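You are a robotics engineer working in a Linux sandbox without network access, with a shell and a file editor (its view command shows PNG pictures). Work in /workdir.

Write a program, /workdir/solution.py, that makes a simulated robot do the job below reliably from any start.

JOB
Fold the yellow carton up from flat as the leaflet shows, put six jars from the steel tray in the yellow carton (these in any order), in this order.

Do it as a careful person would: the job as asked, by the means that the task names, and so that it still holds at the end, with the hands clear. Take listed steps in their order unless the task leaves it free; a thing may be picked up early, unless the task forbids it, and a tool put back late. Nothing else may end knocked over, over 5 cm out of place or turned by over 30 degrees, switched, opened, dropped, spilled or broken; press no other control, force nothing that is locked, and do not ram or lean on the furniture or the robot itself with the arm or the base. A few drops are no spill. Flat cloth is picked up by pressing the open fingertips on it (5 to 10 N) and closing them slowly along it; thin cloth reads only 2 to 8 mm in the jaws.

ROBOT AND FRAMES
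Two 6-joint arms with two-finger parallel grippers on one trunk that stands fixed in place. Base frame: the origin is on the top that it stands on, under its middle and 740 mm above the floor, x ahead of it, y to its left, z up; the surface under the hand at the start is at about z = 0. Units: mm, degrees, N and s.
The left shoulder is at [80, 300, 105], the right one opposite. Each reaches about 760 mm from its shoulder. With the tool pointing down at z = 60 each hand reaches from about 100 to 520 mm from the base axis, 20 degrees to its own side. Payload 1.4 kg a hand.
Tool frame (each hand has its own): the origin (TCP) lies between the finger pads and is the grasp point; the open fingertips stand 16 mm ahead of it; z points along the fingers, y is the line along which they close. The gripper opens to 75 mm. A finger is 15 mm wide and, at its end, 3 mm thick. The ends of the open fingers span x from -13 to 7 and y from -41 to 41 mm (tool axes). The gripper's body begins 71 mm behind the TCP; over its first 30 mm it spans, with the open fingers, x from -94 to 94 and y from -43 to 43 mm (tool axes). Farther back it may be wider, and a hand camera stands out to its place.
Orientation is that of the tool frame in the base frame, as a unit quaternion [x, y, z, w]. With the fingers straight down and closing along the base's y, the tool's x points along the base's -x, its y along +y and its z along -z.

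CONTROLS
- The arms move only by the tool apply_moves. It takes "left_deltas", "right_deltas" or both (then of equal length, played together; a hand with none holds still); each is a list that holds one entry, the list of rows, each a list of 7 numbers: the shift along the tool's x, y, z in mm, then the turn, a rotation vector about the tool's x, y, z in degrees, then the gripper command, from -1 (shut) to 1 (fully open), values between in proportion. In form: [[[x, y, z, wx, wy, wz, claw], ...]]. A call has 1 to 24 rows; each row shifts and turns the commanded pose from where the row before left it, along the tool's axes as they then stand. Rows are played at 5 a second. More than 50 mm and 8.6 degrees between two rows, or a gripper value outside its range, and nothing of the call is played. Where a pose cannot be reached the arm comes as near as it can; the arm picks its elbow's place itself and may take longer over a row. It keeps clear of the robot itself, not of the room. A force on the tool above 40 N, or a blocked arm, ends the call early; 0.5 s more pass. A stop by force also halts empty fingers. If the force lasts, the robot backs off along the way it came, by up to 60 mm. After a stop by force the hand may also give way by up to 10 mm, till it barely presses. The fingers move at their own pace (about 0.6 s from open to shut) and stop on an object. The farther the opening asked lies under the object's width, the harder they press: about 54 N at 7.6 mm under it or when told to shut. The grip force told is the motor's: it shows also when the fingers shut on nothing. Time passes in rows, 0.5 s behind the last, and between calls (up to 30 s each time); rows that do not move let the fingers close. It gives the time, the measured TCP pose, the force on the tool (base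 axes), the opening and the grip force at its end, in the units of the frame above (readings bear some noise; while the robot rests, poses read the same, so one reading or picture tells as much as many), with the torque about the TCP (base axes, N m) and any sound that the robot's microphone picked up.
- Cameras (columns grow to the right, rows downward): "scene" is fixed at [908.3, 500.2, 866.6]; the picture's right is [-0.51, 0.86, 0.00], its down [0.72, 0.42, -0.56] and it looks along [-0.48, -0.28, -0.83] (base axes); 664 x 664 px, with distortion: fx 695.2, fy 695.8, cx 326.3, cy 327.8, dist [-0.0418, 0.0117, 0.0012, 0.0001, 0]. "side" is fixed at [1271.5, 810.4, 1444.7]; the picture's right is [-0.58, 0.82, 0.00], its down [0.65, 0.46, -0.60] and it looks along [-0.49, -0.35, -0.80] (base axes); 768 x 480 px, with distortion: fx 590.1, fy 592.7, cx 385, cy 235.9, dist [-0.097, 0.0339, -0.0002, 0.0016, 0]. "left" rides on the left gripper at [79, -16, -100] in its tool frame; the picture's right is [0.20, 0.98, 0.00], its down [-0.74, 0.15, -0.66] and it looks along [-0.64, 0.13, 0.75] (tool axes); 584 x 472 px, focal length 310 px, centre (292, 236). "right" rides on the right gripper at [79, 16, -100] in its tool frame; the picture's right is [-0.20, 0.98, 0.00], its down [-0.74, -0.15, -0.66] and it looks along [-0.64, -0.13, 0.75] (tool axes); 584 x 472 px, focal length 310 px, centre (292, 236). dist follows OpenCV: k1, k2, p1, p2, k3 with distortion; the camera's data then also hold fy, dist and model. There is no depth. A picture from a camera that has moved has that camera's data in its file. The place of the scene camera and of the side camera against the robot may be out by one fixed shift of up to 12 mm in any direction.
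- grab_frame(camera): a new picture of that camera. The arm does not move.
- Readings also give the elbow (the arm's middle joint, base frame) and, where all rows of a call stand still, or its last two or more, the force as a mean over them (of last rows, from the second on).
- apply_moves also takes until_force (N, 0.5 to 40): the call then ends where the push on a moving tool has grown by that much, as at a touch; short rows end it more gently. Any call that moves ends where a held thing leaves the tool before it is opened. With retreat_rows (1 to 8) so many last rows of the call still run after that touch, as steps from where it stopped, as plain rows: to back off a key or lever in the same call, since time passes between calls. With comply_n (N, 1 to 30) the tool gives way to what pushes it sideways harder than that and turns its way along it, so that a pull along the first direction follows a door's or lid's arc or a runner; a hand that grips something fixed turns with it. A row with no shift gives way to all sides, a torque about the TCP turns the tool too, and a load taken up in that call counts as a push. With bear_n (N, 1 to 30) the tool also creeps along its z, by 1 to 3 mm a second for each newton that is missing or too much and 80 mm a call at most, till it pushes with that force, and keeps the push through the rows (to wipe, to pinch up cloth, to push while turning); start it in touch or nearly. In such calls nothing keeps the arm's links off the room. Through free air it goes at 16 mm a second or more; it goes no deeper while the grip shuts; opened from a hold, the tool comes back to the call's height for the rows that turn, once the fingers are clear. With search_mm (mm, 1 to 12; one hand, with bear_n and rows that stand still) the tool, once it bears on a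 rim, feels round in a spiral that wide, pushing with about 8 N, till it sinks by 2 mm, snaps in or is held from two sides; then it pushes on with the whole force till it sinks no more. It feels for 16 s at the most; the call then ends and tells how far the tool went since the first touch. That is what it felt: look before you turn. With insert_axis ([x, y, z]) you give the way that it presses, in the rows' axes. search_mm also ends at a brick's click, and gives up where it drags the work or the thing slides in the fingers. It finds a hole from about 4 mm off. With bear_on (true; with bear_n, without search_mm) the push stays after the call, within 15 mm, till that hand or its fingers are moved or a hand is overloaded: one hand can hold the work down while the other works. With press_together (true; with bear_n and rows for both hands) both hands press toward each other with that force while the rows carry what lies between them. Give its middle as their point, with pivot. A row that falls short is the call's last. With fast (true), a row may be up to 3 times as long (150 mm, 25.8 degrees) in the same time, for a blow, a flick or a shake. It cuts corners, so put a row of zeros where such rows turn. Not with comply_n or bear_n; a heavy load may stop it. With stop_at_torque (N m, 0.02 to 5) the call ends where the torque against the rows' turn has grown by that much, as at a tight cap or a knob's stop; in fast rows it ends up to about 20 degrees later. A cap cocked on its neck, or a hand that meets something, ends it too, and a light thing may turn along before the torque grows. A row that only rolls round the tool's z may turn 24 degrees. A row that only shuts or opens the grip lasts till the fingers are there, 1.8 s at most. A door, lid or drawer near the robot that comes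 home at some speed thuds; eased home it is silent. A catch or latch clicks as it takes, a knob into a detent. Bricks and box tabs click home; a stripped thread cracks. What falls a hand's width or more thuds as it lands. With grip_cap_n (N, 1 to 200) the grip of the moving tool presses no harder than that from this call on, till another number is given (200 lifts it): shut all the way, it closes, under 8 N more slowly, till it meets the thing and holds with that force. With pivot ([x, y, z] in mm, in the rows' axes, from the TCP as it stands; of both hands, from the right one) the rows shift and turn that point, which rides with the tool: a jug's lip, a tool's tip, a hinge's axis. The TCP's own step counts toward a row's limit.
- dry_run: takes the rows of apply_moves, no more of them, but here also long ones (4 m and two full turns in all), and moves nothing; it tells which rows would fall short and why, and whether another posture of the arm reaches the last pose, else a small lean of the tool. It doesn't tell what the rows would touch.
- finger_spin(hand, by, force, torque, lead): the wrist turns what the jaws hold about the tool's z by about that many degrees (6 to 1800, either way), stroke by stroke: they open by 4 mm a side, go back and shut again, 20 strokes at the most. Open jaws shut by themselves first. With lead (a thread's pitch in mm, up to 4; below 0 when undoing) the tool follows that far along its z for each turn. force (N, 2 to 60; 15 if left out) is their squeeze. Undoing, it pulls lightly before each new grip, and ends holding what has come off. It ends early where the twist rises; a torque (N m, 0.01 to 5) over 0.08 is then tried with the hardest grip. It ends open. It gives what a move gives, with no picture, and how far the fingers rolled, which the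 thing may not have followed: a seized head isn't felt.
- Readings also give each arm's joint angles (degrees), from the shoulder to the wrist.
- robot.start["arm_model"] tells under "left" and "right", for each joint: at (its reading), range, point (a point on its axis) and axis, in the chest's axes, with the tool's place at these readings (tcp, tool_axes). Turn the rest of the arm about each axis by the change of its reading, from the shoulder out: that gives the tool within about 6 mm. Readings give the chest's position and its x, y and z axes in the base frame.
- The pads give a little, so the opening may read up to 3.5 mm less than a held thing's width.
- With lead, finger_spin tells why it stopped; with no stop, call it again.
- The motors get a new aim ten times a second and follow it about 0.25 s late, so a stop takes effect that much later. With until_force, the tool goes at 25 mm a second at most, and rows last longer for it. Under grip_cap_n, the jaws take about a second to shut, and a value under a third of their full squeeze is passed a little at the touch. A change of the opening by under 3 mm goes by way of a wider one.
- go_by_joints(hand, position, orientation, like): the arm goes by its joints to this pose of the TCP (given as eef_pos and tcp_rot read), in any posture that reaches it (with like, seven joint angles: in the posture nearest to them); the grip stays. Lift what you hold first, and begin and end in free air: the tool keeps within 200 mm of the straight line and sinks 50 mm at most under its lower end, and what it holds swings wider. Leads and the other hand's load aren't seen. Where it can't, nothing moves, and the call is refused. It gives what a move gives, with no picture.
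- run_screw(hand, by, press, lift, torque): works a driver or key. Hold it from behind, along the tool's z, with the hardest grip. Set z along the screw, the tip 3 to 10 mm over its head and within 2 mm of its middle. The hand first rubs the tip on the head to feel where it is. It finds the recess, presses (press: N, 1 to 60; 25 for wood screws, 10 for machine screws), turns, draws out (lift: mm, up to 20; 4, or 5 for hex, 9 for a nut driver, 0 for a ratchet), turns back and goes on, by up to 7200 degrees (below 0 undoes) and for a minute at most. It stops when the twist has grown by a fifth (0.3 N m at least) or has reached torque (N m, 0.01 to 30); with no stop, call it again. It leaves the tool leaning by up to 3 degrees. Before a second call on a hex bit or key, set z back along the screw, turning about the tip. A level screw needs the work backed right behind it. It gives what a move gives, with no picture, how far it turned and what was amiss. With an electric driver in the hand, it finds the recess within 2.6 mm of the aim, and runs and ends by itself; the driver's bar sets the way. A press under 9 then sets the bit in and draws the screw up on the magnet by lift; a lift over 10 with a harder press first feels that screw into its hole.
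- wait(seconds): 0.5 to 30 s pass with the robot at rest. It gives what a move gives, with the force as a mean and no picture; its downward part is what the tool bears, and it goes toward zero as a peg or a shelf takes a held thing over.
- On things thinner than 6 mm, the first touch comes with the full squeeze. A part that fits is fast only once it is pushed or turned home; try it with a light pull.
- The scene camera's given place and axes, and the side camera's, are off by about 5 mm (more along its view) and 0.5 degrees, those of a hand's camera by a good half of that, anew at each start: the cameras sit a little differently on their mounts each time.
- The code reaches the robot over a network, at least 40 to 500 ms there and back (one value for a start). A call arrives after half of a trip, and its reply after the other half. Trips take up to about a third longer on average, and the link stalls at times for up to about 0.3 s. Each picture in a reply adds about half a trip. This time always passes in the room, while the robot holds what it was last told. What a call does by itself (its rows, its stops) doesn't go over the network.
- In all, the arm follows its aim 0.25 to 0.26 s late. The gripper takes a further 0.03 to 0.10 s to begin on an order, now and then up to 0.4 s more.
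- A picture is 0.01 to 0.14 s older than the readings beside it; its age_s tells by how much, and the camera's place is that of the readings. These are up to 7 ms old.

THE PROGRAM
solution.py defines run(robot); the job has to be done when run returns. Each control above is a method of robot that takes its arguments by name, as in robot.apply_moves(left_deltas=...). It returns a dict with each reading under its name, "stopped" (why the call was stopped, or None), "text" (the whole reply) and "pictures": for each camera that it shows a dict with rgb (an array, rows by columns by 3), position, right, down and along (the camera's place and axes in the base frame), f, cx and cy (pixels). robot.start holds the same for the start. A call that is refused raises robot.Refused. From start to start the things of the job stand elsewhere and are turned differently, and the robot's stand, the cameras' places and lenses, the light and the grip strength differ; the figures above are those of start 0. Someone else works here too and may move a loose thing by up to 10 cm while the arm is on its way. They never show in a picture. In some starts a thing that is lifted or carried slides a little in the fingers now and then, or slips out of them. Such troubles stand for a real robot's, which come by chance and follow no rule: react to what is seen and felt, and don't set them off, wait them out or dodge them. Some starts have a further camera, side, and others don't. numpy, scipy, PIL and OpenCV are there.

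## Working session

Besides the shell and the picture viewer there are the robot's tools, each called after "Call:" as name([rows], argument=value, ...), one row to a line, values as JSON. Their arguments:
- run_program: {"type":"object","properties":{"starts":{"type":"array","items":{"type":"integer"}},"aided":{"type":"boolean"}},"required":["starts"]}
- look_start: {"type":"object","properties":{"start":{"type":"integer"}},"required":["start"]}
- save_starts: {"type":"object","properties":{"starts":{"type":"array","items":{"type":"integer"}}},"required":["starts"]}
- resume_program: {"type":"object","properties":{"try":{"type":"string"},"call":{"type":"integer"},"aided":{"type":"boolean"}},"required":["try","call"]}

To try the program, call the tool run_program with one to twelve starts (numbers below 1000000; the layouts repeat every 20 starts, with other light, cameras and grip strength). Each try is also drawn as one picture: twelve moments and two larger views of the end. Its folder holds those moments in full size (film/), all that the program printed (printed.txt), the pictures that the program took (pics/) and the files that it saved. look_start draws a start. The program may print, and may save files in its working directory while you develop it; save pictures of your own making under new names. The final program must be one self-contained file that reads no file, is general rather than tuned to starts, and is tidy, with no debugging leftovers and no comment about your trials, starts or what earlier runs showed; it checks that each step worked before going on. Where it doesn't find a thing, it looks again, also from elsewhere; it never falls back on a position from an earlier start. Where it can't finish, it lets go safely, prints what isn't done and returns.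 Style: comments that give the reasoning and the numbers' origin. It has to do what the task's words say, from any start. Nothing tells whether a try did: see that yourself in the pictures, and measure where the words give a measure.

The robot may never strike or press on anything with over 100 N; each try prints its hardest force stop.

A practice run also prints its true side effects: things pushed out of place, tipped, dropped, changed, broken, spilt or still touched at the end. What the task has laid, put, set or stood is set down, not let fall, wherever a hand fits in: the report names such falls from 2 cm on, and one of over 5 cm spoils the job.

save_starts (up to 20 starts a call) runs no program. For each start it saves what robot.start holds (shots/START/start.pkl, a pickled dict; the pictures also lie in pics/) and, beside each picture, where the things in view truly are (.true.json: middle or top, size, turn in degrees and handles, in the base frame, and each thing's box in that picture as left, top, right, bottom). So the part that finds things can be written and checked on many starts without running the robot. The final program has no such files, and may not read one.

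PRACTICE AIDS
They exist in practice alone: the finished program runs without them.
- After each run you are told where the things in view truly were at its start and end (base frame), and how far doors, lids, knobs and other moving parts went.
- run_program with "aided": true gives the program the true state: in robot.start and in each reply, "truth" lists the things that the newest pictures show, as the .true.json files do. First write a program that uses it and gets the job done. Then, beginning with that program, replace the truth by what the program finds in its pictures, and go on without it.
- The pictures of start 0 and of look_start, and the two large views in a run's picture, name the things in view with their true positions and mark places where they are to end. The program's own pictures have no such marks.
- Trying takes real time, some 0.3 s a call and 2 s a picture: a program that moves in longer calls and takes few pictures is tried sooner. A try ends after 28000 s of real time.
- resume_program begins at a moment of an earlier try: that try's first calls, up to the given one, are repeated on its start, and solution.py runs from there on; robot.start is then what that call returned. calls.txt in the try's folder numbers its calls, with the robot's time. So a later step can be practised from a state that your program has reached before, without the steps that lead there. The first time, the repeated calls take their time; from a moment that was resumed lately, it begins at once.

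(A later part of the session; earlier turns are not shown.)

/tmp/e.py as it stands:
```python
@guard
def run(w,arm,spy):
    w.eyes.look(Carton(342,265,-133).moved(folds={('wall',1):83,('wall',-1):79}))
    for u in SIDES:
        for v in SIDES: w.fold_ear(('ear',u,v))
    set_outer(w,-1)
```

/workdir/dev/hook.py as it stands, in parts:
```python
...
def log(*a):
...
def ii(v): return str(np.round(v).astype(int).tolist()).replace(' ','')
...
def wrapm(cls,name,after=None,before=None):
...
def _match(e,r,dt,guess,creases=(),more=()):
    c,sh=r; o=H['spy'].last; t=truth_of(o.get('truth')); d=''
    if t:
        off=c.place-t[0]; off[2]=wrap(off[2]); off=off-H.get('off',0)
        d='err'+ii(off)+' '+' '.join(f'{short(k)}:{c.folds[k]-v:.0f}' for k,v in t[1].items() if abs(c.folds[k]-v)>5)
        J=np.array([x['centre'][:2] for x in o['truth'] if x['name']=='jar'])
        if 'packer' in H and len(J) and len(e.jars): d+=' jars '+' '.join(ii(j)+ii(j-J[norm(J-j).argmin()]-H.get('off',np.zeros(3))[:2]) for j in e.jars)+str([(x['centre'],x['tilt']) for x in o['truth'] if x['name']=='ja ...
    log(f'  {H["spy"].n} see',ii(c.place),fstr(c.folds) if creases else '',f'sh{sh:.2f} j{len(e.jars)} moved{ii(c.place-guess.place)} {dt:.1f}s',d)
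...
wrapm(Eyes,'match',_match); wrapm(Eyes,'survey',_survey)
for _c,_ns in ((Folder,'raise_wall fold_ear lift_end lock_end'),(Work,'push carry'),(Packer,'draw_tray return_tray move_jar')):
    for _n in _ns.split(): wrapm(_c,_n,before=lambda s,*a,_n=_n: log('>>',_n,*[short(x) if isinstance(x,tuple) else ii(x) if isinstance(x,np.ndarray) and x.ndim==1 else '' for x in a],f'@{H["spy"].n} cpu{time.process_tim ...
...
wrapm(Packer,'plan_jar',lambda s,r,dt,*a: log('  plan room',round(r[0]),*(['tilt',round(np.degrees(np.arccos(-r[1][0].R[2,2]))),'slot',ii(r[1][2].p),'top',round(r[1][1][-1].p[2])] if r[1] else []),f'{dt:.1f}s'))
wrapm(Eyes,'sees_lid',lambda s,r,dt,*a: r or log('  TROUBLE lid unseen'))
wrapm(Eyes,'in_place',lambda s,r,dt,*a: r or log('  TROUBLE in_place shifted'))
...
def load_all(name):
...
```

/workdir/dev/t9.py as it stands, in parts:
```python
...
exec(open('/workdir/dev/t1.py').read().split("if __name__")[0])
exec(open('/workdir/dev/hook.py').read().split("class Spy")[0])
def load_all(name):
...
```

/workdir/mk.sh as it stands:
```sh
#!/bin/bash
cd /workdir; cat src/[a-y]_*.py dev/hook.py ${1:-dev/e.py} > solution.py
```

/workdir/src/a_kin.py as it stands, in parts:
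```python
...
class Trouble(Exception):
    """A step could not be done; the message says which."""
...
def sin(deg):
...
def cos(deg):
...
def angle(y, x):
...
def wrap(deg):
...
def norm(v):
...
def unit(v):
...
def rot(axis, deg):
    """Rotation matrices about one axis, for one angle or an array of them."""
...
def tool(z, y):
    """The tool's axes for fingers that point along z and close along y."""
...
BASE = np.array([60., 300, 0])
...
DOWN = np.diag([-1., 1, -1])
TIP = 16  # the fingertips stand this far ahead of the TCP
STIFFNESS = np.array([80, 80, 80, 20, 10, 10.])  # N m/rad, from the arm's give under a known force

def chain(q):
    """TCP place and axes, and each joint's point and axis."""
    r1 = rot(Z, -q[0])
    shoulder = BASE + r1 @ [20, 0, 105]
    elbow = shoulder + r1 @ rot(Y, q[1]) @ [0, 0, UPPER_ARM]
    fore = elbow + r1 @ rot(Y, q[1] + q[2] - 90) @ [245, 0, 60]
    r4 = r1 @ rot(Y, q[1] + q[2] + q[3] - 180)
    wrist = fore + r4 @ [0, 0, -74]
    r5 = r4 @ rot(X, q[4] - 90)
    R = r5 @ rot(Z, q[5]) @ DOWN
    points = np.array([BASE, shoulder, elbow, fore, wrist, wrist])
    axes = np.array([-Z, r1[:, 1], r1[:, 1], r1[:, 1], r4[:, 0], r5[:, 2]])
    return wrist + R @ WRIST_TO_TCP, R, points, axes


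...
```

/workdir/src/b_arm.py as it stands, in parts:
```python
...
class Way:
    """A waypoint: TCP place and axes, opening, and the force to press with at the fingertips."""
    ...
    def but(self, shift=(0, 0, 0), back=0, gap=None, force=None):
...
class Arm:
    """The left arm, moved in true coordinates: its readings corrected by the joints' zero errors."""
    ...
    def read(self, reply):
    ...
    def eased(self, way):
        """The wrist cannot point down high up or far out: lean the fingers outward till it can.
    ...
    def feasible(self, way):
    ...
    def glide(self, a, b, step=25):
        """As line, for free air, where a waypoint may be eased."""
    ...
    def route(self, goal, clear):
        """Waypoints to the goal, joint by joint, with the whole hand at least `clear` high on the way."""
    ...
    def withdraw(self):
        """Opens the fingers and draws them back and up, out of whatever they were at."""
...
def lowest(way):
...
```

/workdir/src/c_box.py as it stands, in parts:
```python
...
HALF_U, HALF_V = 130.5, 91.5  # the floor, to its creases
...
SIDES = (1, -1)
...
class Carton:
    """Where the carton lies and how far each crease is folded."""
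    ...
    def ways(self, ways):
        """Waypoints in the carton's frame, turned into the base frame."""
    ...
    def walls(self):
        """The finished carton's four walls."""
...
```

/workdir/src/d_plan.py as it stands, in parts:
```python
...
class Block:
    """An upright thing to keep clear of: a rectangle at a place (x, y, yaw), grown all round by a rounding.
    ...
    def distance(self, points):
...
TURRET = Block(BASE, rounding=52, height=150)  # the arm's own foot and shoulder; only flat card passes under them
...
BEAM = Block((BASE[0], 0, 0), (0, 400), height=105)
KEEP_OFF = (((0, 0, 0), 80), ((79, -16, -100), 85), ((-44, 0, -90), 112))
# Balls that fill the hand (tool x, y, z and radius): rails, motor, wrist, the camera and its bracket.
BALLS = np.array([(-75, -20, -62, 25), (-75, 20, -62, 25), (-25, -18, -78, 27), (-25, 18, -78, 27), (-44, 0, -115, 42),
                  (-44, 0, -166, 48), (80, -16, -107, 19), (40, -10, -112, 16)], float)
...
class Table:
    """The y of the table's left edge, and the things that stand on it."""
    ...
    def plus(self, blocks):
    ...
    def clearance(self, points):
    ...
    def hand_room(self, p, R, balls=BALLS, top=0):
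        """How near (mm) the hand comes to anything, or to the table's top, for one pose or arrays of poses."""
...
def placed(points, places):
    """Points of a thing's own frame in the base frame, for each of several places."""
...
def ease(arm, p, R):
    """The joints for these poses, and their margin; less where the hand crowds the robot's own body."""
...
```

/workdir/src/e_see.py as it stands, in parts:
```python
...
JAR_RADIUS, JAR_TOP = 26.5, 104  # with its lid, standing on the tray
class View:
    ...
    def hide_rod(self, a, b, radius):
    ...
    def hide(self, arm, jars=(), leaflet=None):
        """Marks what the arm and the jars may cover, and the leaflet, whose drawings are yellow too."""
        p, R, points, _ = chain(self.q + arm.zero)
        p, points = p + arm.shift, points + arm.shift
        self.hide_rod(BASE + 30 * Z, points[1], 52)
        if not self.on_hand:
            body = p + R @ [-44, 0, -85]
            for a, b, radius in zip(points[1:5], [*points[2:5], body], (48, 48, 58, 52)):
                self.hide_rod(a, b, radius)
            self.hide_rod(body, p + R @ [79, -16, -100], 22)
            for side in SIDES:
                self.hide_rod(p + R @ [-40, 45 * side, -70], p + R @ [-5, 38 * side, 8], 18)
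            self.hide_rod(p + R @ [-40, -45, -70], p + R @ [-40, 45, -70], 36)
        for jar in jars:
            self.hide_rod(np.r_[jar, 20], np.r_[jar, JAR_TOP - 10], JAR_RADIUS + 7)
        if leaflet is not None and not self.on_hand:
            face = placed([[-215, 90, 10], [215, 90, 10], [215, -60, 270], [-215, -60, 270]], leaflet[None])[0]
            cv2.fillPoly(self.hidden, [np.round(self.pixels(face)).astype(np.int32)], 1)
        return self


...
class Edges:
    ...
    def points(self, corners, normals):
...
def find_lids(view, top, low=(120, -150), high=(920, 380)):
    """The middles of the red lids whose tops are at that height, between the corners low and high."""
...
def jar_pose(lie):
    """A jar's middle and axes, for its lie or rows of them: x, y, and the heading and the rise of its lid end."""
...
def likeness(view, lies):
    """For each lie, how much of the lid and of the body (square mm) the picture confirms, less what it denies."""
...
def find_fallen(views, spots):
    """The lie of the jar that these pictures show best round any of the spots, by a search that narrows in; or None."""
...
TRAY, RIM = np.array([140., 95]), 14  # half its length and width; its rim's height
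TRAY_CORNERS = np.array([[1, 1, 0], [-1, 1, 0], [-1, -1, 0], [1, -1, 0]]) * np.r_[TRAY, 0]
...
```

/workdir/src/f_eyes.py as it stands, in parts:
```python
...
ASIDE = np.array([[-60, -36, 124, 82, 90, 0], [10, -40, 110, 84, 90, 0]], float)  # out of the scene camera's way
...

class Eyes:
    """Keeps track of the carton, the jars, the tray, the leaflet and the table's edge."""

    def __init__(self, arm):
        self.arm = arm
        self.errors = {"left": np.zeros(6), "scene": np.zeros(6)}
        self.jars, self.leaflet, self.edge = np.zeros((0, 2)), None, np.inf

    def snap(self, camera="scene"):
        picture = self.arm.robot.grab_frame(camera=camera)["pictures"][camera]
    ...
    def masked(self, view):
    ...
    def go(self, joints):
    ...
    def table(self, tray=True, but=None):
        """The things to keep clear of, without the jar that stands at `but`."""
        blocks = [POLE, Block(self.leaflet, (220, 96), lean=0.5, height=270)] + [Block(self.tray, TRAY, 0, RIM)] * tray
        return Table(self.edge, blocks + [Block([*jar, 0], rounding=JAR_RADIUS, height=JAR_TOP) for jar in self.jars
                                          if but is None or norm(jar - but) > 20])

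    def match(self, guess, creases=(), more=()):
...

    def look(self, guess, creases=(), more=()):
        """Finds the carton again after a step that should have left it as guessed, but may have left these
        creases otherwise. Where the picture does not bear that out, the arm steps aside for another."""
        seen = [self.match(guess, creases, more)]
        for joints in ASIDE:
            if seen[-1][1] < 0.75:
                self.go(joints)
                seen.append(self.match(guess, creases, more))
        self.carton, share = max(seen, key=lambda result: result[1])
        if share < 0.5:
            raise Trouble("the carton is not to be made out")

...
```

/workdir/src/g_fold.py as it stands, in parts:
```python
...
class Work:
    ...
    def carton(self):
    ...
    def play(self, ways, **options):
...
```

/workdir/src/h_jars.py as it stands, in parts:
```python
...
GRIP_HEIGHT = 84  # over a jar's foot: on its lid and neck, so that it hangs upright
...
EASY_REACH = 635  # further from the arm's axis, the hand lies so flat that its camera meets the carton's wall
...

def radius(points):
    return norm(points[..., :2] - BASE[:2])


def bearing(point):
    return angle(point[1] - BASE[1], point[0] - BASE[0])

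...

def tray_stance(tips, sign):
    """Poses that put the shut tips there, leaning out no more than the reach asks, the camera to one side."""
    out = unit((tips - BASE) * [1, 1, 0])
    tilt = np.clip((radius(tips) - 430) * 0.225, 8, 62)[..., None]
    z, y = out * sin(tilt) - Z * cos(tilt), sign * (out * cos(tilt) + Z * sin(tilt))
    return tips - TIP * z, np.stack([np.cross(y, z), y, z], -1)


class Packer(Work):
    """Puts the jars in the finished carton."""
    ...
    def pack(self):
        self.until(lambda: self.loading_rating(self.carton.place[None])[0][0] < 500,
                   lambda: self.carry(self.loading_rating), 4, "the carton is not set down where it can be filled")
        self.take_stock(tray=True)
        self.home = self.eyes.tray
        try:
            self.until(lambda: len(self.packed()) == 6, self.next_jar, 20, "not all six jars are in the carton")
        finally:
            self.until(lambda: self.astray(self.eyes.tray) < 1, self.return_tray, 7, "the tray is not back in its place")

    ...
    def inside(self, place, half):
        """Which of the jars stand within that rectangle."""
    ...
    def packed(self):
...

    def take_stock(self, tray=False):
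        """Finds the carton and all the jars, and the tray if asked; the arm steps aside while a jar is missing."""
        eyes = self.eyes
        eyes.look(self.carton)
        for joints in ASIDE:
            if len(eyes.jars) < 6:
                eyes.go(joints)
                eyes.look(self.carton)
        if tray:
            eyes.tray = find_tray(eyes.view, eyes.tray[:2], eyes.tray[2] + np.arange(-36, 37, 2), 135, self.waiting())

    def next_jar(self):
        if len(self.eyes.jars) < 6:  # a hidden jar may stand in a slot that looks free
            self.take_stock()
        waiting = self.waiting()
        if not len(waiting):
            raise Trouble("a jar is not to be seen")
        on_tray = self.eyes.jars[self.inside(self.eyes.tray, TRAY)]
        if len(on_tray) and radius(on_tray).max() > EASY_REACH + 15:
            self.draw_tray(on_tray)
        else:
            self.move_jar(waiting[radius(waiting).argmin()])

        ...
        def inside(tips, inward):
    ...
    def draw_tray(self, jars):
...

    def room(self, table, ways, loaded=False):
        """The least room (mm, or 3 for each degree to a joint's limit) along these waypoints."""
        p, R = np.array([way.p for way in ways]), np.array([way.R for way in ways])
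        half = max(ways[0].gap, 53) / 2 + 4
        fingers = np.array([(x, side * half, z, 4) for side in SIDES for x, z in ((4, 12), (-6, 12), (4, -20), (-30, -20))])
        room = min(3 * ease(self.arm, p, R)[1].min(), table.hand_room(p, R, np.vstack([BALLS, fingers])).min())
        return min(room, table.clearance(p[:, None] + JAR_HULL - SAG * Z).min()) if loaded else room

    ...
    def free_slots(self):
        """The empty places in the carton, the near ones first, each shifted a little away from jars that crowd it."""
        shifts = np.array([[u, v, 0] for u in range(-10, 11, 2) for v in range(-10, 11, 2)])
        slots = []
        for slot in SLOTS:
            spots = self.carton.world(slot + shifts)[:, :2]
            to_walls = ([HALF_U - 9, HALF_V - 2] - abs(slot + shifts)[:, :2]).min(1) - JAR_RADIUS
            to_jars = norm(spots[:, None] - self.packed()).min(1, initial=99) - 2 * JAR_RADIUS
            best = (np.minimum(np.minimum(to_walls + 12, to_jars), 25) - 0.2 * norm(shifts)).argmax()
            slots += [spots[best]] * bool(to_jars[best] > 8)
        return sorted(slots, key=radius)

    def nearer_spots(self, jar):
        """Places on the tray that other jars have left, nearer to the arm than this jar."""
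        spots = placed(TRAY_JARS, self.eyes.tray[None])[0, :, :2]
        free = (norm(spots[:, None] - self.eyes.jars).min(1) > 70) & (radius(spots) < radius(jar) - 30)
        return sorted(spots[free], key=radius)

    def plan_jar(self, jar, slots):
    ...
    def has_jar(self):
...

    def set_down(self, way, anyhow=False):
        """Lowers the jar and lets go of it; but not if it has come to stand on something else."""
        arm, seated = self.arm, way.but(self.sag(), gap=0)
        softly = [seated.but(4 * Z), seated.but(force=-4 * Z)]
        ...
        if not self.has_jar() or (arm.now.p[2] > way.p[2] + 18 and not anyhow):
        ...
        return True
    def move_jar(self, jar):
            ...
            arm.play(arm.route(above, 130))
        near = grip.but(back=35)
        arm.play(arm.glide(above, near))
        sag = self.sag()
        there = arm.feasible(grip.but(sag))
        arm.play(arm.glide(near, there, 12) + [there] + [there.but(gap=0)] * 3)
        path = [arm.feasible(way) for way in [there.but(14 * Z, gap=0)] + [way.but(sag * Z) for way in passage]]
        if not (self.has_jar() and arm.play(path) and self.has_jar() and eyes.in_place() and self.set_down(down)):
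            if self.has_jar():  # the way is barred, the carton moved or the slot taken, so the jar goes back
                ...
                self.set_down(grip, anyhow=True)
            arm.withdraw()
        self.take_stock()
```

```bash
cd /workdir && python3 - <<'E'
p='src/f_eyes.py'; s=open(p).read()
s=s.replace('''        self.jars, self.leaflet, self.edge = np.zeros((0, 2)), None, np.inf
''','''        self.jars, self.fallen, self.leaflet, self.edge = np.zeros((0, 2)), [], None, np.inf
''')
s=s.replace('''        return Table(self.edge, blocks + [Block([*jar, 0], rounding=JAR_RADIUS, height=JAR_TOP) for jar in self.jars
                                          if but is None or norm(jar - but) > 20])
''','''        jars = [Block([*jar, 0], rounding=JAR_RADIUS, height=JAR_TOP) for jar in self.jars] + [*map(fallen_block, self.fallen)]
        return Table(self.edge, blocks + [jar for jar in jars if but is None or norm(jar.place[:2] - but) > 20])
''')
s=s.replace('''class Eyes:
''','''def fallen_block(lie):
    return Block(lie[:3], (50 * cos(lie[3]) + JAR_RADIUS * abs(sin(lie[3])), JAR_RADIUS), 0, 2 * jar_pose(lie)[0][2])


class Eyes:
''')
s=s.replace('''    def look(self, guess''','''    def peek(self, spot, roll=0):
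        """A picture of that spot from over the jars, in the part of the hand camera's view that the fingers leave free."""
        arm, out = self.arm, unit(np.r_[spot, 0] - BASE)
        lean = np.interp(radius(spot), (300, 650), (8, 35))
        R = tool(out * sin(lean) - Z * cos(lean), rot(Z, roll) @ np.cross(Z, out))
        sight = R @ unit([-0.3, 0.06, 1.05])
        way = arm.eased(Way(np.r_[spot, 30] - R @ CAMERA + sight * (160 + (R @ CAMERA)[2]) / sight[2], R, 75))
        if self.table().hand_room(way.p, way.R) > 15:
            arm.play(arm.route(way, 130) + [way] * 2)
        return self.snap("left")

    def search(self):
        """Looks the table over with the hand's camera too. The scene camera alone may miss a jar,
        or take the lid of a fallen one for that of a standing one farther off."""
        ends = self.carton.place[:2], self.tray[:2]
        views = [self.view] + [self.peek(BASE[:2] + far * unit(np.average(ends, 0, (1 - share, share)) - BASE[:2]))
                               for far, share in zip((640, 530, 420, 310, 210), (1, 1, 0.5, 0, 0))]
        lids = []
        for lid in np.vstack([find_lids(view, JAR_TOP) for view in views]):
            standing = np.r_[lid, 0, 90][None]
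            shown = sum(likeness(view, standing)[0][0] * (1 if view.on_hand else 0.3) for view in views)
            if shown > 0 and all(norm(lid - other) > 40 for _, other in lids):
                lids.append((shown, lid))
        self.jars = np.reshape([lid for _, lid in sorted(lids, key=lambda entry: -entry[0])[:6]], (-1, 2))
        self.fallen, spots = [], np.mgrid[100:780:16, 0:400:16].reshape(2, -1).T
        for view in views:
            view.hidden[:] *= view.on_hand
            self.masked(view)
        while len(self.jars) + len(self.fallen) < 6:
            clear = spots[self.table(False).clearance(np.c_[spots, np.full(len(spots), 30)]) > 10]
            lie = find_fallen(views, clear)
            if lie is not None:  # two closer looks, from its sides
                views += [self.masked(self.peek(lie[:2], roll)) for roll in (-70, 70)]
                lie = find_fallen(views, clear[norm(clear - lie[:2]) < 60])
            if lie is None:
                break
            self.fallen.append(lie)
            middle, R = jar_pose(lie)
            for view in views:
                view.hide_rod(middle - 35 * R[:, 2], middle + 40 * R[:, 2], JAR_RADIUS + 5)

    def look(self, guess''')
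open(p,'w').write(s)

p='src/d_plan.py'; s=open(p).read()
s=s.replace('''KEEP_OFF = (((0, 0, 0), 80), ((79, -16, -100), 85),''','''KEEP_OFF = (((0, 0, 0), 80), (CAMERA, 85),''')
open(p,'w').write(s)
p='src/a_kin.py'; s=open(p).read()
s=s.replace('''TIP = 16 ''','''CAMERA = np.array([79., -16, -100])  # the hand's camera, in tool axes
TIP = 16 ''')
s=s.replace('''def chain(q):''','''def radius(points):
    """The distance from the arm's upright axis."""
    return norm(points[..., :2] - BASE[:2])


def chain(q):''')
open(p,'w').write(s)
p='src/e_see.py'; s=open(p).read()
s=s.replace("p + R @ [79, -16, -100], 22","p + R @ CAMERA, 22")
open(p,'w').write(s)

p='src/h_jars.py'; s=open(p).read()
s=s.replace('''def radius(points):
    return norm(points[..., :2] - BASE[:2])


''','')
s=s.replace('''def tray_stance(''','''def end_grips(middles, axes, tilt, sign, back):
    """Grips on the lid end of jars in any poses. The fingers point to the foot, leaning by tilt toward the jar's own x."""
    R = axes @ tool(X * sin(tilt) - Z * cos(tilt), sign * Y)
    return middles + (GRIP_HEIGHT - 50) * axes[..., 2] - back * R[..., 2], R


def tray_stance(''')
s=s.replace('''    def take_stock(self, tray=False):
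        """Finds the carton and all the jars, and the tray if asked; the arm steps aside while a jar is missing."""
        eyes = self.eyes
        eyes.look(self.carton)
        for joints in ASIDE:
            if len(eyes.jars) < 6:
                eyes.go(joints)
                eyes.look(self.carton)
''','''    def take_stock(self, tray=False, doubt=False, expected=None):
        """Finds the carton and all the jars, and the tray if asked. Unless six jars are seen to stand,
        one of them where it is expected, the arm steps aside for another look, and then searches."""
        eyes = self.eyes

        def unsure():
            return doubt or len(eyes.jars) != 6 or (expected is not None and norm(eyes.jars - expected).min() > 25)

        doubt = doubt or len(eyes.fallen) > 0
        eyes.look(self.carton)
        if unsure():
            eyes.go(ASIDE[0])
            eyes.look(self.carton)
        if unsure():
            eyes.search()
''')
s=s.replace('''        if len(self.eyes.jars) < 6:  # a hidden jar may stand in a slot that looks free
            self.take_stock()
        waiting = self.waiting()
        if not len(waiting):
            raise Trouble("a jar is not to be seen")
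        on_tray = self.eyes.jars[self.inside(self.eyes.tray, TRAY)]
        if len(on_tray) and radius(on_tray).max() > EASY_REACH + 15:
            self.draw_tray(on_tray)
''','''        eyes = self.eyes
        if len(eyes.jars) + len(eyes.fallen) != 6:  # a hidden jar may stand in a slot that looks free
            self.take_stock()
        for lie in eyes.fallen:
            if self.right_jar(lie):
                return
        waiting = self.waiting()
        if not len(waiting):
            raise Trouble("a jar has fallen where the hand cannot take it" if eyes.fallen else "a jar is not to be seen")
        if self.inside(eyes.tray, TRAY).sum() == len(waiting) and radius(waiting).max() > EASY_REACH + 15:
            self.draw_tray(waiting)
''')
s=s.replace('''    def room(self, table, ways, loaded=False):
        """The least room (mm, or 3 for each degree to a joint's limit) along these waypoints."""
        p, R = np.array([way.p for way in ways]), np.array([way.R for way in ways])
        half = max(ways[0].gap, 53) / 2 + 4
        fingers = np.array([(x, side * half, z, 4) for side in SIDES for x, z in ((4, 12), (-6, 12), (4, -20), (-30, -20))])
        room = min(3 * ease(self.arm, p, R)[1].min(), table.hand_room(p, R, np.vstack([BALLS, fingers])).min())
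''','''    def rooms(self, table, p, R, gap):
        """The room (mm, or 3 for each degree to a joint's limit) that the hand has in these poses."""
        half = max(gap, 53) / 2 + 4
        fingers = np.array([(x, side * half, z, 4) for side in SIDES for x, z in ((4, 12), (-6, 12), (4, -20), (-30, -20))])
        return np.minimum(3 * ease(self.arm, p, R)[1], table.hand_room(p, R, np.vstack([BALLS, fingers])))

    def room(self, table, ways, loaded=False):
        """The least room along these waypoints."""
        p, R = np.array([way.p for way in ways]), np.array([way.R for way in ways])
        room = self.rooms(table, p, R, ways[0].gap).min()
''')
s=s.replace('''            to_jars = norm(spots[:, None] - self.packed()).min(1, initial=99) - 2 * JAR_RADIUS
''','''            to_jars = self.eyes.table(False).clearance(np.c_[spots, np.zeros(len(spots))]) - JAR_RADIUS
''')
s=s.replace('''        free = (norm(spots[:, None] - self.eyes.jars).min(1) > 70) & (radius(spots) < radius(jar) - 30)
        return sorted(spots[free], key=radius)
''','''        free = (self.eyes.table(False).clearance(spots) > JAR_RADIUS + 17) & (radius(spots) < radius(jar) - 30)
        return sorted(spots[free, :2], key=radius)
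''').replace("self.eyes.tray[None])[0, :, :2]","self.eyes.tray[None])[0]")
s=s.replace('''    def set_down(self''','''    def take(self, above, grip):
        """Goes in and shuts the fingers; gives the aim that holds them at the grip."""
        arm, near = self.arm, grip.but(back=35)
        arm.play(arm.glide(above, near))
        there = arm.feasible(grip.but(self.sag()))
        arm.play(arm.glide(near, there, 12) + [there] + [there.but(gap=0)] * 3)
        return there.but(gap=0)

    def set_down(self''')
s=s.replace('''            self.take_stock(tray=True)
            if not np.any(norm(eyes.jars - jar) < 6):''','''            self.take_stock(tray=True, doubt=True)
            if not np.any(norm(eyes.jars - jar) < 6):''')
s=s.replace('''        near = grip.but(back=35)
        arm.play(arm.glide(above, near))
        sag = self.sag()
        there = arm.feasible(grip.but(sag))
        arm.play(arm.glide(near, there, 12) + [there] + [there.but(gap=0)] * 3)
        path = [arm.feasible(way) for way in [there.but(14 * Z, gap=0)] + [way.but(sag * Z) for way in passage]]
''','''        there = self.take(above, grip)
        path = [arm.feasible(way) for way in [there.but(14 * Z)] + [way.but((there.p - grip.p) * Z) for way in passage]]
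''')
s=s.replace('''            arm.withdraw()
        self.take_stock()
''','''            arm.withdraw()
        self.take_stock(expected=down.p[:2])

    # ------------------------------------------------------------ a jar that has fallen over

    def plan_righting(self, lie):
        """A grip on the jar, and a free spot where the same grip stands it up. The hand can lean by some 70 degrees
        there, so it must take the jar leaning toward its foot. Failing that, the jar is laid down nearer and turned."""
        eyes, (middle, axes) = self.eyes, jar_pose(lie)
        corners = placed(TRAY_CORNERS * 0.97, eyes.tray[None])[0, :, :2]
        rims = [Block([*(a + b) / 2, angle(*(b - a)[::-1])], (norm(b - a) / 2, 0), 4, RIM)
                for a, b in zip(corners, np.roll(corners, 1, 0))]
        table = eyes.table(False, lie[:2]).plus(self.carton.walls() + rims + [TURRET])
        spots = np.mgrid[200:620:25, 40:eyes.edge - 50:25, 0:1].reshape(3, -1).T
        spare = np.minimum(table.clearance(spots), Block(self.carton.place, (HALF_U, HALF_V)).distance(spots) - 15)
        lies = np.array([(*spot[:2], heading, rise, room) for rise, size in ((90, JAR_RADIUS), (0, 55))
                         for spot, room in zip(spots, spare - size) if room > 10 for heading in range(0, 360, 15)
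                         if rise or (radius(spot) < 520 and cos(heading - bearing(spot)) < 0.2)]).reshape(-1, 5)
        goals, merits = jar_pose(lies[:, :4]), np.minimum(lies[:, 4], 40) / 10 + lies[:, 3] / 6

        def rooms(p, R, gap):
            return np.min([self.rooms(table, at, R, gap) for at in (p, p + 40 * Z, p - 45 * R[..., 2] + 10 * Z)], 0)

        best = -np.inf, None
        for tilt, sign, back in itertools.product(range(20, 141, 10), SIDES, (0, 7)):
            p, R = end_grips(middle, axes @ rot(Z, np.arange(-40, 41, 5)), tilt, sign, back)
            taking = np.minimum(rooms(p, R, 66), 9) - 0.01 * abs(np.arange(-40, 41, 5))
            grip = Way(p[taking.argmax()], R[taking.argmax()], 66 + np.clip(2 * taking.max(), 0, 9))
            if taking.max() > -10 and len(lies) and taking.max() - back / 3 + merits.max() > best[0]:
                p, R = end_grips(*goals, tilt, sign, back)
                setting = rooms(p, R, 66)
                scores = np.where(setting > 3, np.minimum(setting / 2, taking.max()) - back / 3 + merits, -np.inf)
                if scores.max() > best[0]:
                    best = scores.max(), (grip, Way(p[scores.argmax()], R[scores.argmax()], 66))
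        return best[1]

    def right_jar(self, lie):
        """Tries to stand the jar up; False if there is no way to."""
        arm, plan = self.arm, self.plan_righting(lie)
        if plan is None:
            return False
        grip, down = plan
        above = arm.eased(grip.but(20 * Z, back=70))
        arm.play(arm.route(arm.eased(above.but(max(0, 125 - lowest(above)) * Z)), 130))
        arm.play(arm.glide(arm.aim, above))
        there = self.take(above, grip)
        lifted, over = (arm.eased(way.but((235 - way.p[2]) * Z, gap=0)) for way in (there, down))  # clear of standing jars
        if self.has_jar() and arm.play(arm.glide(there, lifted)) and arm.play(arm.route(over, 125)):
            arm.play(arm.glide(over, down.but(45 * Z, gap=0)))
            self.set_down(down, anyhow=True)
        arm.withdraw()
        self.take_stock()
        return True
''')
open(p,'w').write(s)

p='dev/hook.py'; s=open(p).read()
s=s.replace("'draw_tray return_tray move_jar'","'draw_tray return_tray move_jar right_jar'")
s=s.replace("wrapm(Eyes,'sees_lid'","""def _search(e,r,dt):
    T=H.get('alltruth',{}); log('  SEARCH jars',*[ii(j) for j in e.jars],'fallen',*[ii(l) for l in e.fallen],f'{dt:.1f}s')
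wrapm(Eyes,'search',_search)
def _pr(s,r,dt,lie):
    if r: log('  righting grip',ii(r[0].p),'z',(r[0].R[:,2]*10).round().astype(int),'gap',round(r[0].gap),'q',ii(s.arm.joints(r[0].p,r[0].R)),'-> ',ii(r[1].p),'z',(r[1].R[:,2]*10).round().astype(int),'q',ii(s.arm.joints(r[1].p,r[1].R)),f'{dt:.1f}s')
    else: log('  TROUBLE no righting plan',f'{dt:.1f}s')
wrapm(Packer,'plan_righting',_pr)
wrapm(Eyes,'sees_lid'""")
s=s.replace("""str([(x['centre'],x['tilt']) for x in o['truth'] if x['name']=='jar' and x['tilt']>3] or '')""","""' '.join('DOWN'+ii(np.r_[x['centre']]+H.get('off',0))+f"t{x['tilt']}y{x['yaw']}" for x in o['truth'] if x['name']=='jar' and x['tilt']>3)""")
open(p,'w').write(s)
E
cat > dev/t23.py <<'E'
# righting planner coverage on a saved scene
exec(open('/workdir/dev/t19.py').read().split('if __name__')[0])
import time
def scene(run,n):
    h=[h for h in load_all(f'/workdir/runs/{run}/state.pkl') if h['n']==n][0]
    arm=Arm(R()); arm.zero,arm.shift=h['zero'],h['shift']; e=Eyes(arm); vars(e).update(h['eyes']); e.carton=Carton(*e.carton[0],e.carton[1]); return Packer(arm,e)
if __name__=='__main__':
  P=scene(sys.argv[1],int(sys.argv[2])); e=P.eyes; print(e.jars,e.tray,e.carton.place)
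  rng=np.random.default_rng(1); n=0
  while n<int(sys.argv[3]):
    lie=np.array([rng.uniform(220,640),rng.uniform(80,340),rng.uniform(-180,180),0]); m,A=jar_pose(lie)
    if e.table(False).plus(e.carton.walls()).clearance(m*[1,1,0]+np.linspace(-30,30,5)[:,None]*A[:,2]).min()<27: continue
    n+=1; t=time.time(); r=P.plan_righting(lie); inside=Block(e.carton.place,(HALF_U,HALF_V)).distance(m)<0
    print(lie,'r',round(radius(lie)),'rel',round(wrap(lie[2]-bearing(lie))),'IN' if inside else '', *([ 'gap',round(r[0].gap),P.arm.joints(r[0].p,r[0].R),r[1].p,P.arm.joints(r[1].p,r[1].R)] if r else ['NONE']),round(time.time()-t,1))
E
python3 dev/t23.py 034_start43 230 24
```

```text
[[637. 253.]
 [643.  78.]
 [660. 165.]
 [289. 228.]
 [296. 305.]] [598. 164.  92.] [333. 221. -97.]
[568. 186.  18.   0.] r 520 rel 30  NONE 0.8
[546. 239. 150.   0.] r 490 rel 157  gap 75 [ -1.  32.  87.  35.  68. -21.] [575. 140.  87.] [  35.   50.   70.   40.  149. -108.] 0.7
[469. 148. 122.   0.] r 436 rel 143  gap 67 [  8.  11. 125.   0.  57. -38.] [575. 140.  87.] [  32.   51.   56.   59.  129. -105.] 0.6
[551. 130. 109.   0.] r 519 rel 128  gap 75 [  4.  44.  72.  43.  42. -52.] [575. 140.  87.] [  32.   51.   56.   59.  129. -105.] 0.8
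[582. 308. -10.   0.] r 522 rel -11  NONE 0.8
[522. 297. -79.   0.] r 462 rel -78  gap 67 [  7.  47.  60.  72. 111. 111.] [575. 190.  87.] [ -7.  49.  80.  26.  22. 115.] 1.8
[567. 310.  58.   0.] r 507 rel 57  gap 69 [-16.  60.  43.  61.  62.  44.] [569. 137.  88.] [ 33.  33. 104. -29. 152.  20.] 1.6
[569.  96. 117.   0.] r 548 rel 139  gap 75 [ 10.  39.  83.  22.  50. -37.] [575. 140.  87.] [  32.   51.   56.   59.  129. -105.] 0.7
[510. 126. -37.   0.] r 483 rel -16  NONE 1.0
[525. 250. -25.   0.] r 467 rel -19  NONE 0.9
[ 364.  221. -109.    0.] r 314 rel -95 IN gap 75 [ 29.  15. 109.  58. 120. 103.] [575. 140.  87.] [  35.   50.   70.   40.  149. -108.] 0.9
[513. 113. -45.   0.] r 490 rel -22  NONE 1.1
[466. 298.  82.   0.] r 406 rel 82  gap 66 [ -10.   14.  117.   24.   62. -107.] [575. 190.  87.] [ -7.  49.  80.  26.  22. 115.] 0.9
[352. 161.  28.   0.] r 323 rel 53 IN gap 75 [14. 36. 82. 70. 88. 44.] [575. 140.  87.] [ 32.  34. 103. -29. 151.  20.] 0.7
[539. 235. 150.   0.] r 483 rel 158  gap 75 [ -2.  24. 103.  17.  64. -18.] [575. 140.  87.] [  34.   50.   64.   50.  139. -106.] 0.7
[ 510.  210. -152.    0.] r 459 rel -141  gap 75 [ 17.  22. 101.  29. 108.  44.] [571. 136.  90.] [  35.   50.   70.   41.  149. -107.] 0.7
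[ 543.  217. -126.    0.] r 490 rel -117  gap 75 [ 26.  49.  64.  62. 141.  75.] [575. 140.  87.] [  32.   51.   56.   59.  129. -105.] 0.7
[576. 112.  84.   0.] r 549 rel 104  gap 75 [  9.  56.  48.  61.  51. -85.] [575. 140.  87.] [  34.   50.   64.   50.  139. -106.] 0.6
[573. 181. 171.   0.] r 527 rel -176  gap 75 [12. 34. 85. 28. 88.  7.] [575. 140.  87.] [  35.   50.   70.   40.  149. -108.] 0.7
[371. 247. -43.   0.] r 316 rel -33 IN gap 66 [ 14.  40.  75.  75.  87. -28.] [575. 140.  87.] [ 32.  34. 103. -29. 151.  20.] 0.6
[ 534.  195. -105.    0.] r 486 rel -92  gap 75 [ 22.  50.  55.  71. 121. 100.] [575. 140.  87.] [  35.   50.   70.   40.  149. -108.] 1.7
[ 372.  278. -170.    0.] r 313 rel -166 IN gap 66 [ 27.  18. 114.  52. 134.  34.] [573. 196.  89.] [ -8.  49.  79.  29.  22. 113.] 0.9
[545. 218.  40.   0.] r 492 rel 50  gap 66 [-7. 58. 48. 59. 56. 36.] [569. 137.  88.] [ 33.  33. 104. -29. 152.  20.] 1.2
[ 521.  152. -132.    0.] r 485 rel -114  gap 75 [ 33.  40.  78.  49. 140.  79.] [575. 140.  87.] [  32.   51.   56.   59.  129. -105.] 0.6
```

```bash
cd /workdir && python3 - <<'E'
p='src/h_jars.py'; s=open(p).read()
a=s.index("        spots = np.mgrid[200:620:25"); b=s.index("        def rooms(p, R, gap):")
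s=s[:a]+'''        lies = np.mgrid[200:620:20, 40:eyes.edge - 55:20, 0:360:15, 0:91:90].reshape(4, -1).T
        middles, goals = jar_pose(lies)
        ends = (middles[:, None] + [[-30], [0], [30]] * goals[:, None, :, 2]) * [1, 1, 0]
        spare = table.plus([Block(self.carton.place, (HALF_U, HALF_V), 15)]).clearance(ends).min(1) - JAR_RADIUS
        handy = (radius(lies) < 550) & (cos(lies[:, 2] - bearing(lies.T)) < 0.2)  # the lid does not point away from the arm
        upright, laid = (np.flatnonzero((spare > 10) & kind) for kind in (lies[:, 3] > 0, (lies[:, 3] == 0) & handy))
        some = np.r_[upright, laid, laid]
        rolls = np.r_[0 * upright, np.repeat((-12, 12), len(laid))]
        goals, merits = (middles[some], goals[some] @ rot(Z, rolls)), np.minimum(spare[some], 40) / 10 + lies[some, 3] / 6

'''+s[b:]
s=s.replace("if taking.max() > -10 and len(lies) and taking.max() - back / 3 + merits.max() > best[0]:","if taking.max() > -10 and taking.max() - back / 3 + merits.max(initial=-np.inf) > best[0]:")
open(p,'w').write(s)
E
python3 dev/t23.py 034_start43 230 24;  python3 dev/t23.py 034_start87 230 24
```

```text
[[637. 253.]
 [643.  78.]
 [660. 165.]
 [289. 228.]
 [296. 305.]] [598. 164.  92.] [333. 221. -97.]
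[568. 186.  18.   0.] r 520 rel 30  gap 75 [ 15.  41.  74.  26. 111.  28.] [559. 170.  35.] [  7.  43.  70.  46.  52. -80.] 1.1
[546. 239. 150.   0.] r 490 rel 157  gap 75 [ -1.  32.  87.  35.  68. -21.] [580. 140.  87.] [  34.   51.   69.   40.  149. -109.] 0.9
[469. 148. 122.   0.] r 436 rel 143  gap 67 [  8.  11. 125.   0.  57. -38.] [580. 140.  87.] [  32.   52.   53.   60.  129. -106.] 1.0
[551. 130. 109.   0.] r 519 rel 128  gap 75 [  4.  44.  72.  43.  42. -52.] [580. 140.  87.] [  32.   52.   53.   60.  129. -106.] 1.0
[582. 308. -10.   0.] r 522 rel -11  gap 66 [-14.  43.  86.   0.  47.  17.] [559. 171.  34.] [  3.  44.  71.  45.  41. -83.] 1.0
[522. 297. -79.   0.] r 462 rel -78  gap 66 [ 13.  53.  52.  72. 102. -63.] [580. 140.  87.] [ 32.  35. 102. -29. 151.  20.] 2.9
[567. 310.  58.   0.] r 507 rel 57  gap 69 [-16.  60.  43.  61.  62.  44.] [574. 137.  88.] [ 32.  34. 102. -29. 151.  20.] 2.0
[569.  96. 117.   0.] r 548 rel 139  gap 75 [ 10.  39.  83.  22.  50. -37.] [580. 140.  87.] [  32.   52.   53.   60.  129. -106.] 1.0
[510. 126. -37.   0.] r 483 rel -16  gap 75 [ 20.  52.  49.  58.  80. -13.] [559. 232.  36.] [ 10.  46.  61.  62. 112. 102.] 1.2
[525. 250. -25.   0.] r 467 rel -19  gap 75 [ 14.  52.  51.  59. 108. -12.] [559. 213.  36.] [  9.  44.  63.  59. 102. 101.] 1.1
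[ 364.  221. -109.    0.] r 314 rel -95 IN gap 75 [ 29.  15. 109.  58. 120. 103.] [580. 140.  87.] [  34.   51.   69.   40.  149. -109.] 1.2
[513. 113. -45.   0.] r 490 rel -22  gap 75 [ 18.  45.  64.  43.  70. -17.] [559. 230.  35.] [ 14.  50.  55.  69. 122. 108.] 1.4
[466. 298.  82.   0.] r 406 rel 82  gap 66 [-24.  34.  97.  38.  50.  54.] [580. 140.  87.] [ 22.  25. 101.  -7. 109.  13.] 1.0
[352. 161.  28.   0.] r 323 rel 53 IN gap 75 [14. 36. 82. 70. 88. 44.] [580. 140.  87.] [  1.  40.  89. -10.  19. -29.] 0.9
[539. 235. 150.   0.] r 483 rel 158  gap 75 [ -2.  24. 103.  17.  64. -18.] [580. 140.  87.] [  33.   51.   62.   51.  139. -106.] 0.9
[ 510.  210. -152.    0.] r 459 rel -141  gap 75 [ 17.  22. 101.  29. 108.  44.] [576. 136.  90.] [  35.   51.   68.   42.  149. -107.] 0.9
[ 543.  217. -126.    0.] r 490 rel -117  gap 75 [ 26.  49.  64.  62. 141.  75.] [580. 140.  87.] [  32.   52.   53.   60.  129. -106.] 0.7
[576. 112.  84.   0.] r 549 rel 104  gap 75 [  9.  56.  48.  61.  51. -85.] [580. 140.  87.] [  33.   51.   62.   51.  139. -106.] 0.9
[573. 181. 171.   0.] r 527 rel -176  gap 75 [12. 34. 85. 28. 88.  7.] [580. 140.  87.] [  34.   51.   69.   40.  149. -109.] 1.1
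[371. 247. -43.   0.] r 316 rel -33 IN gap 66 [ 14.  40.  75.  75.  87. -28.] [580. 140.  87.] [ 32.  35. 102. -29. 151.  20.] 0.7
[ 534.  195. -105.    0.] r 486 rel -92  gap 75 [ 22.  50.  55.  71. 121. 100.] [580. 140.  87.] [  34.   51.   69.   40.  149. -109.] 2.5
[ 372.  278. -170.    0.] r 313 rel -166 IN gap 66 [ 27.  18. 114.  52. 134.  34.] [578. 186.  89.] [ -6.  49.  79.  26.  22. 116.] 1.2
[545. 218.  40.   0.] r 492 rel 50  gap 66 [-7. 58. 48. 59. 56. 36.] [574. 137.  88.] [ 32.  34. 102. -29. 151.  20.] 1.6
[ 521.  152. -132.    0.] r 485 rel -114  gap 75 [ 33.  40.  78.  49. 140.  79.] [580. 140.  87.] [  32.   52.   53.   60.  129. -106.] 0.7
[[668. 216.]
 [653. 130.]
 [639.  44.]
 [282. 181.]
 [286. 257.]
 [264. 111.]] [610. 136.  83.] [325. 174. -99.]
[568. 186.  18.   0.] r 520 rel 30  gap 75 [ 15.  44.  72.  33. 112.  25.] [589. 213.  30.] [ 18.  57.  47.  71. 132.  92.] 1.2
[624. 268.  15.   0.] r 565 rel 18  gap 66 [  5.  55.  54.  38. 104.  14.] [589. 213.  30.] [ 18.  57.  47.  71. 132.  92.] 1.0
[546. 239. 150.   0.] r 490 rel 157  gap 75 [  5.  27.  95.  34.  84. -26.] [578. 166.  90.] [ -3.  49.  74.  43.  34. 111.] 1.1
[469. 148. 122.   0.] r 436 rel 143  gap 66 [ 20.  13. 118.  18.  88. -43.] [580. 160.  87.] [  33.   49.   74.   41.  150. -115.] 0.7
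[551. 130. 109.   0.] r 519 rel 128  gap 75 [  5.  46.  70.  51.  43. -55.] [580. 180.  87.] [ -1.  50.  58.  66.  53. 106.] 0.7
[582. 308. -10.   0.] r 522 rel -11  gap 75 [ -2.  52.  53.  51.  81. -10.] [587. 210.  35.] [ 15.  54.  48.  70. 122.  88.] 1.2
[522. 297. -79.   0.] r 462 rel -78  gap 75 [ 18.  51.  60.  71. 116. -60.] [574. 157.  89.] [ 29.  33.  95.   2. 145.  28.] 2.5
[567. 310.  58.   0.] r 507 rel 57  gap 69 [-16.  61.  41.  69.  63.  41.] [574. 157.  88.] [ 31.  34. 104. -24. 151.  16.] 1.7
[569.  96. 117.   0.] r 548 rel 139  gap 75 [  9.  44.  76.  35.  49. -39.] [580. 180.  87.] [ -1.  50.  58.  66.  53. 106.] 0.9
[510. 126. -37.   0.] r 483 rel -16  gap 75 [ 20.  54.  48.  65.  81. -16.] [587. 211.  36.] [ 11.  54.  48.  70. 111.  85.] 1.1
[525. 250. -25.   0.] r 467 rel -19  gap 75 [  9.  45.  64.  56.  91. -18.] [587. 211.  36.] [ 11.  54.  48.  70. 111.  85.] 1.4
[584. 244. 112.   0.] r 527 rel 118  gap 75 [ -9.  53.  55.  66.  42. -72.] [579. 164.  92.] [  0.  49.  58.  65.  53. 108.] 1.2
[ 364.  221. -109.    0.] r 314 rel -95 IN gap 74 [ 24.  24.  98.  74. 111.  93.] [560.  60.  87.] [  8.  58.  64.  42.  23. 111.] 1.5
[513. 113. -45.   0.] r 490 rel -22  gap 75 [ 19.  47.  62.  51.  71. -20.] [587. 210.  35.] [ 15.  54.  48.  70. 122.  88.] 1.3
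[352. 161.  28.   0.] r 323 rel 53 IN gap 70 [13. 35. 85. 73. 85. 39.] [580. 160.  87.] [ 30.  35. 103. -24. 150.  15.] 1.0
[539. 235. 150.   0.] r 483 rel 158  gap 75 [  6.  25.  97.  33.  84. -25.] [578. 166.  90.] [ -3.  49.  74.  43.  34. 111.] 1.3
[ 510.  210. -152.    0.] r 459 rel -141  gap 75 [ 22.  23. 105.  29. 121.  40.] [580. 180.  87.] [ -3.  50.  65.  57.  43. 106.] 1.1
[ 543.  217. -126.    0.] r 490 rel -117  gap 75 [  28.   44.   77.   59.  121. -101.] [580. 160.  87.] [ 24.  29.  95.   7. 124.  20.] 1.2
[576. 112.  84.   0.] r 549 rel 104  gap 75 [ 13.  57.  44.  70.  63. -84.] [580. 160.  87.] [ -2.  49.  74.  41.  34. 113.] 1.0
[573. 181. 171.   0.] r 527 rel -176  gap 75 [12. 35. 83. 36. 89.  4.] [580. 100.  87.] [  39.   61.   50.   62.  151. -105.] 1.0
[ 534.  195. -105.    0.] r 486 rel -92  gap 75 [ 23.  45.  65.  69. 123.  97.] [580. 160.  87.] [ -2.  49.  74.  41.  34. 113.] 1.5
[582. 270.  37.   0.] r 523 rel 40  gap 75 [-1. 52. 52. 55. 92. 36.] [587. 211.  36.] [ 11.  54.  48.  70. 111.  85.] 1.6
[545. 218.  40.   0.] r 492 rel 50  gap 66 [-6. 59. 46. 67. 57. 33.] [574. 157.  88.] [ 31.  34. 104. -24. 151.  16.] 2.7
[ 521.  152. -132.    0.] r 485 rel -114  gap 75 [ 27.  39.  76.  57. 119.  71.] [580. 220.  87.] [ -9.  54.  64.  57.  32. 100.] 0.9
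```

```bash
cd /workdir && cat > dev/drop.py <<'E'

_play=Arm.play; DROPS=[]
def _dropping(s,ways,*a,**k):
    if sys._getframe(1).f_code.co_name=='move_jar' and len(ways)==14 and ways[0].gap==0:
        DROPS.append(0); rng=np.random.default_rng(int(abs(s.zero).sum()*1e4)+len(DROPS))
        if len(DROPS) in (1,3,5,8):
            n=int(rng.integers(3,14)); log('  INJECT drop at',n,ii(ways[n].p))
            _play(s,ways[:n]+[w.but(gap=66) for w in (ways+ways[-1:]*2)[n:n+3]]); return False
    return _play(s,ways,*a,**k)
Arm.play=_dropping
E
./mk.sh dev/drop.py && NOISE=4 timeout 500 python3 dev/mock.py 3:4 2>&1 | tail -5
```

```text
3 540s cpu123 wPwCeeCeelClCkCkCCT 10/20 10/25 10/30 10/20 9/35 10/25 10/40 8/45 -4 -4! -4 -4! -4 -4! -4 -4! -4 -4! -4 -4! -4 -4! -4 -4! -4 -4! -4 -4! -4 -4!RR FAIL [('pack', 1803), ('until', 1409)] Trouble('not all six jars are in the carton (a jar is out of reach)')
```

```bash
cd /workdir && ./mk.sh && NOISE=4 timeout 500 python3 dev/mock.py 3:4 2>&1 | tail -5; ./mk.sh dev/drop.py
```

```text
3 455s cpu80 wPwCeeCeelClCkCkCCT 10/20 10/25 10/30 9/35 10/40 -2/55 10/45 10/20R ok
```

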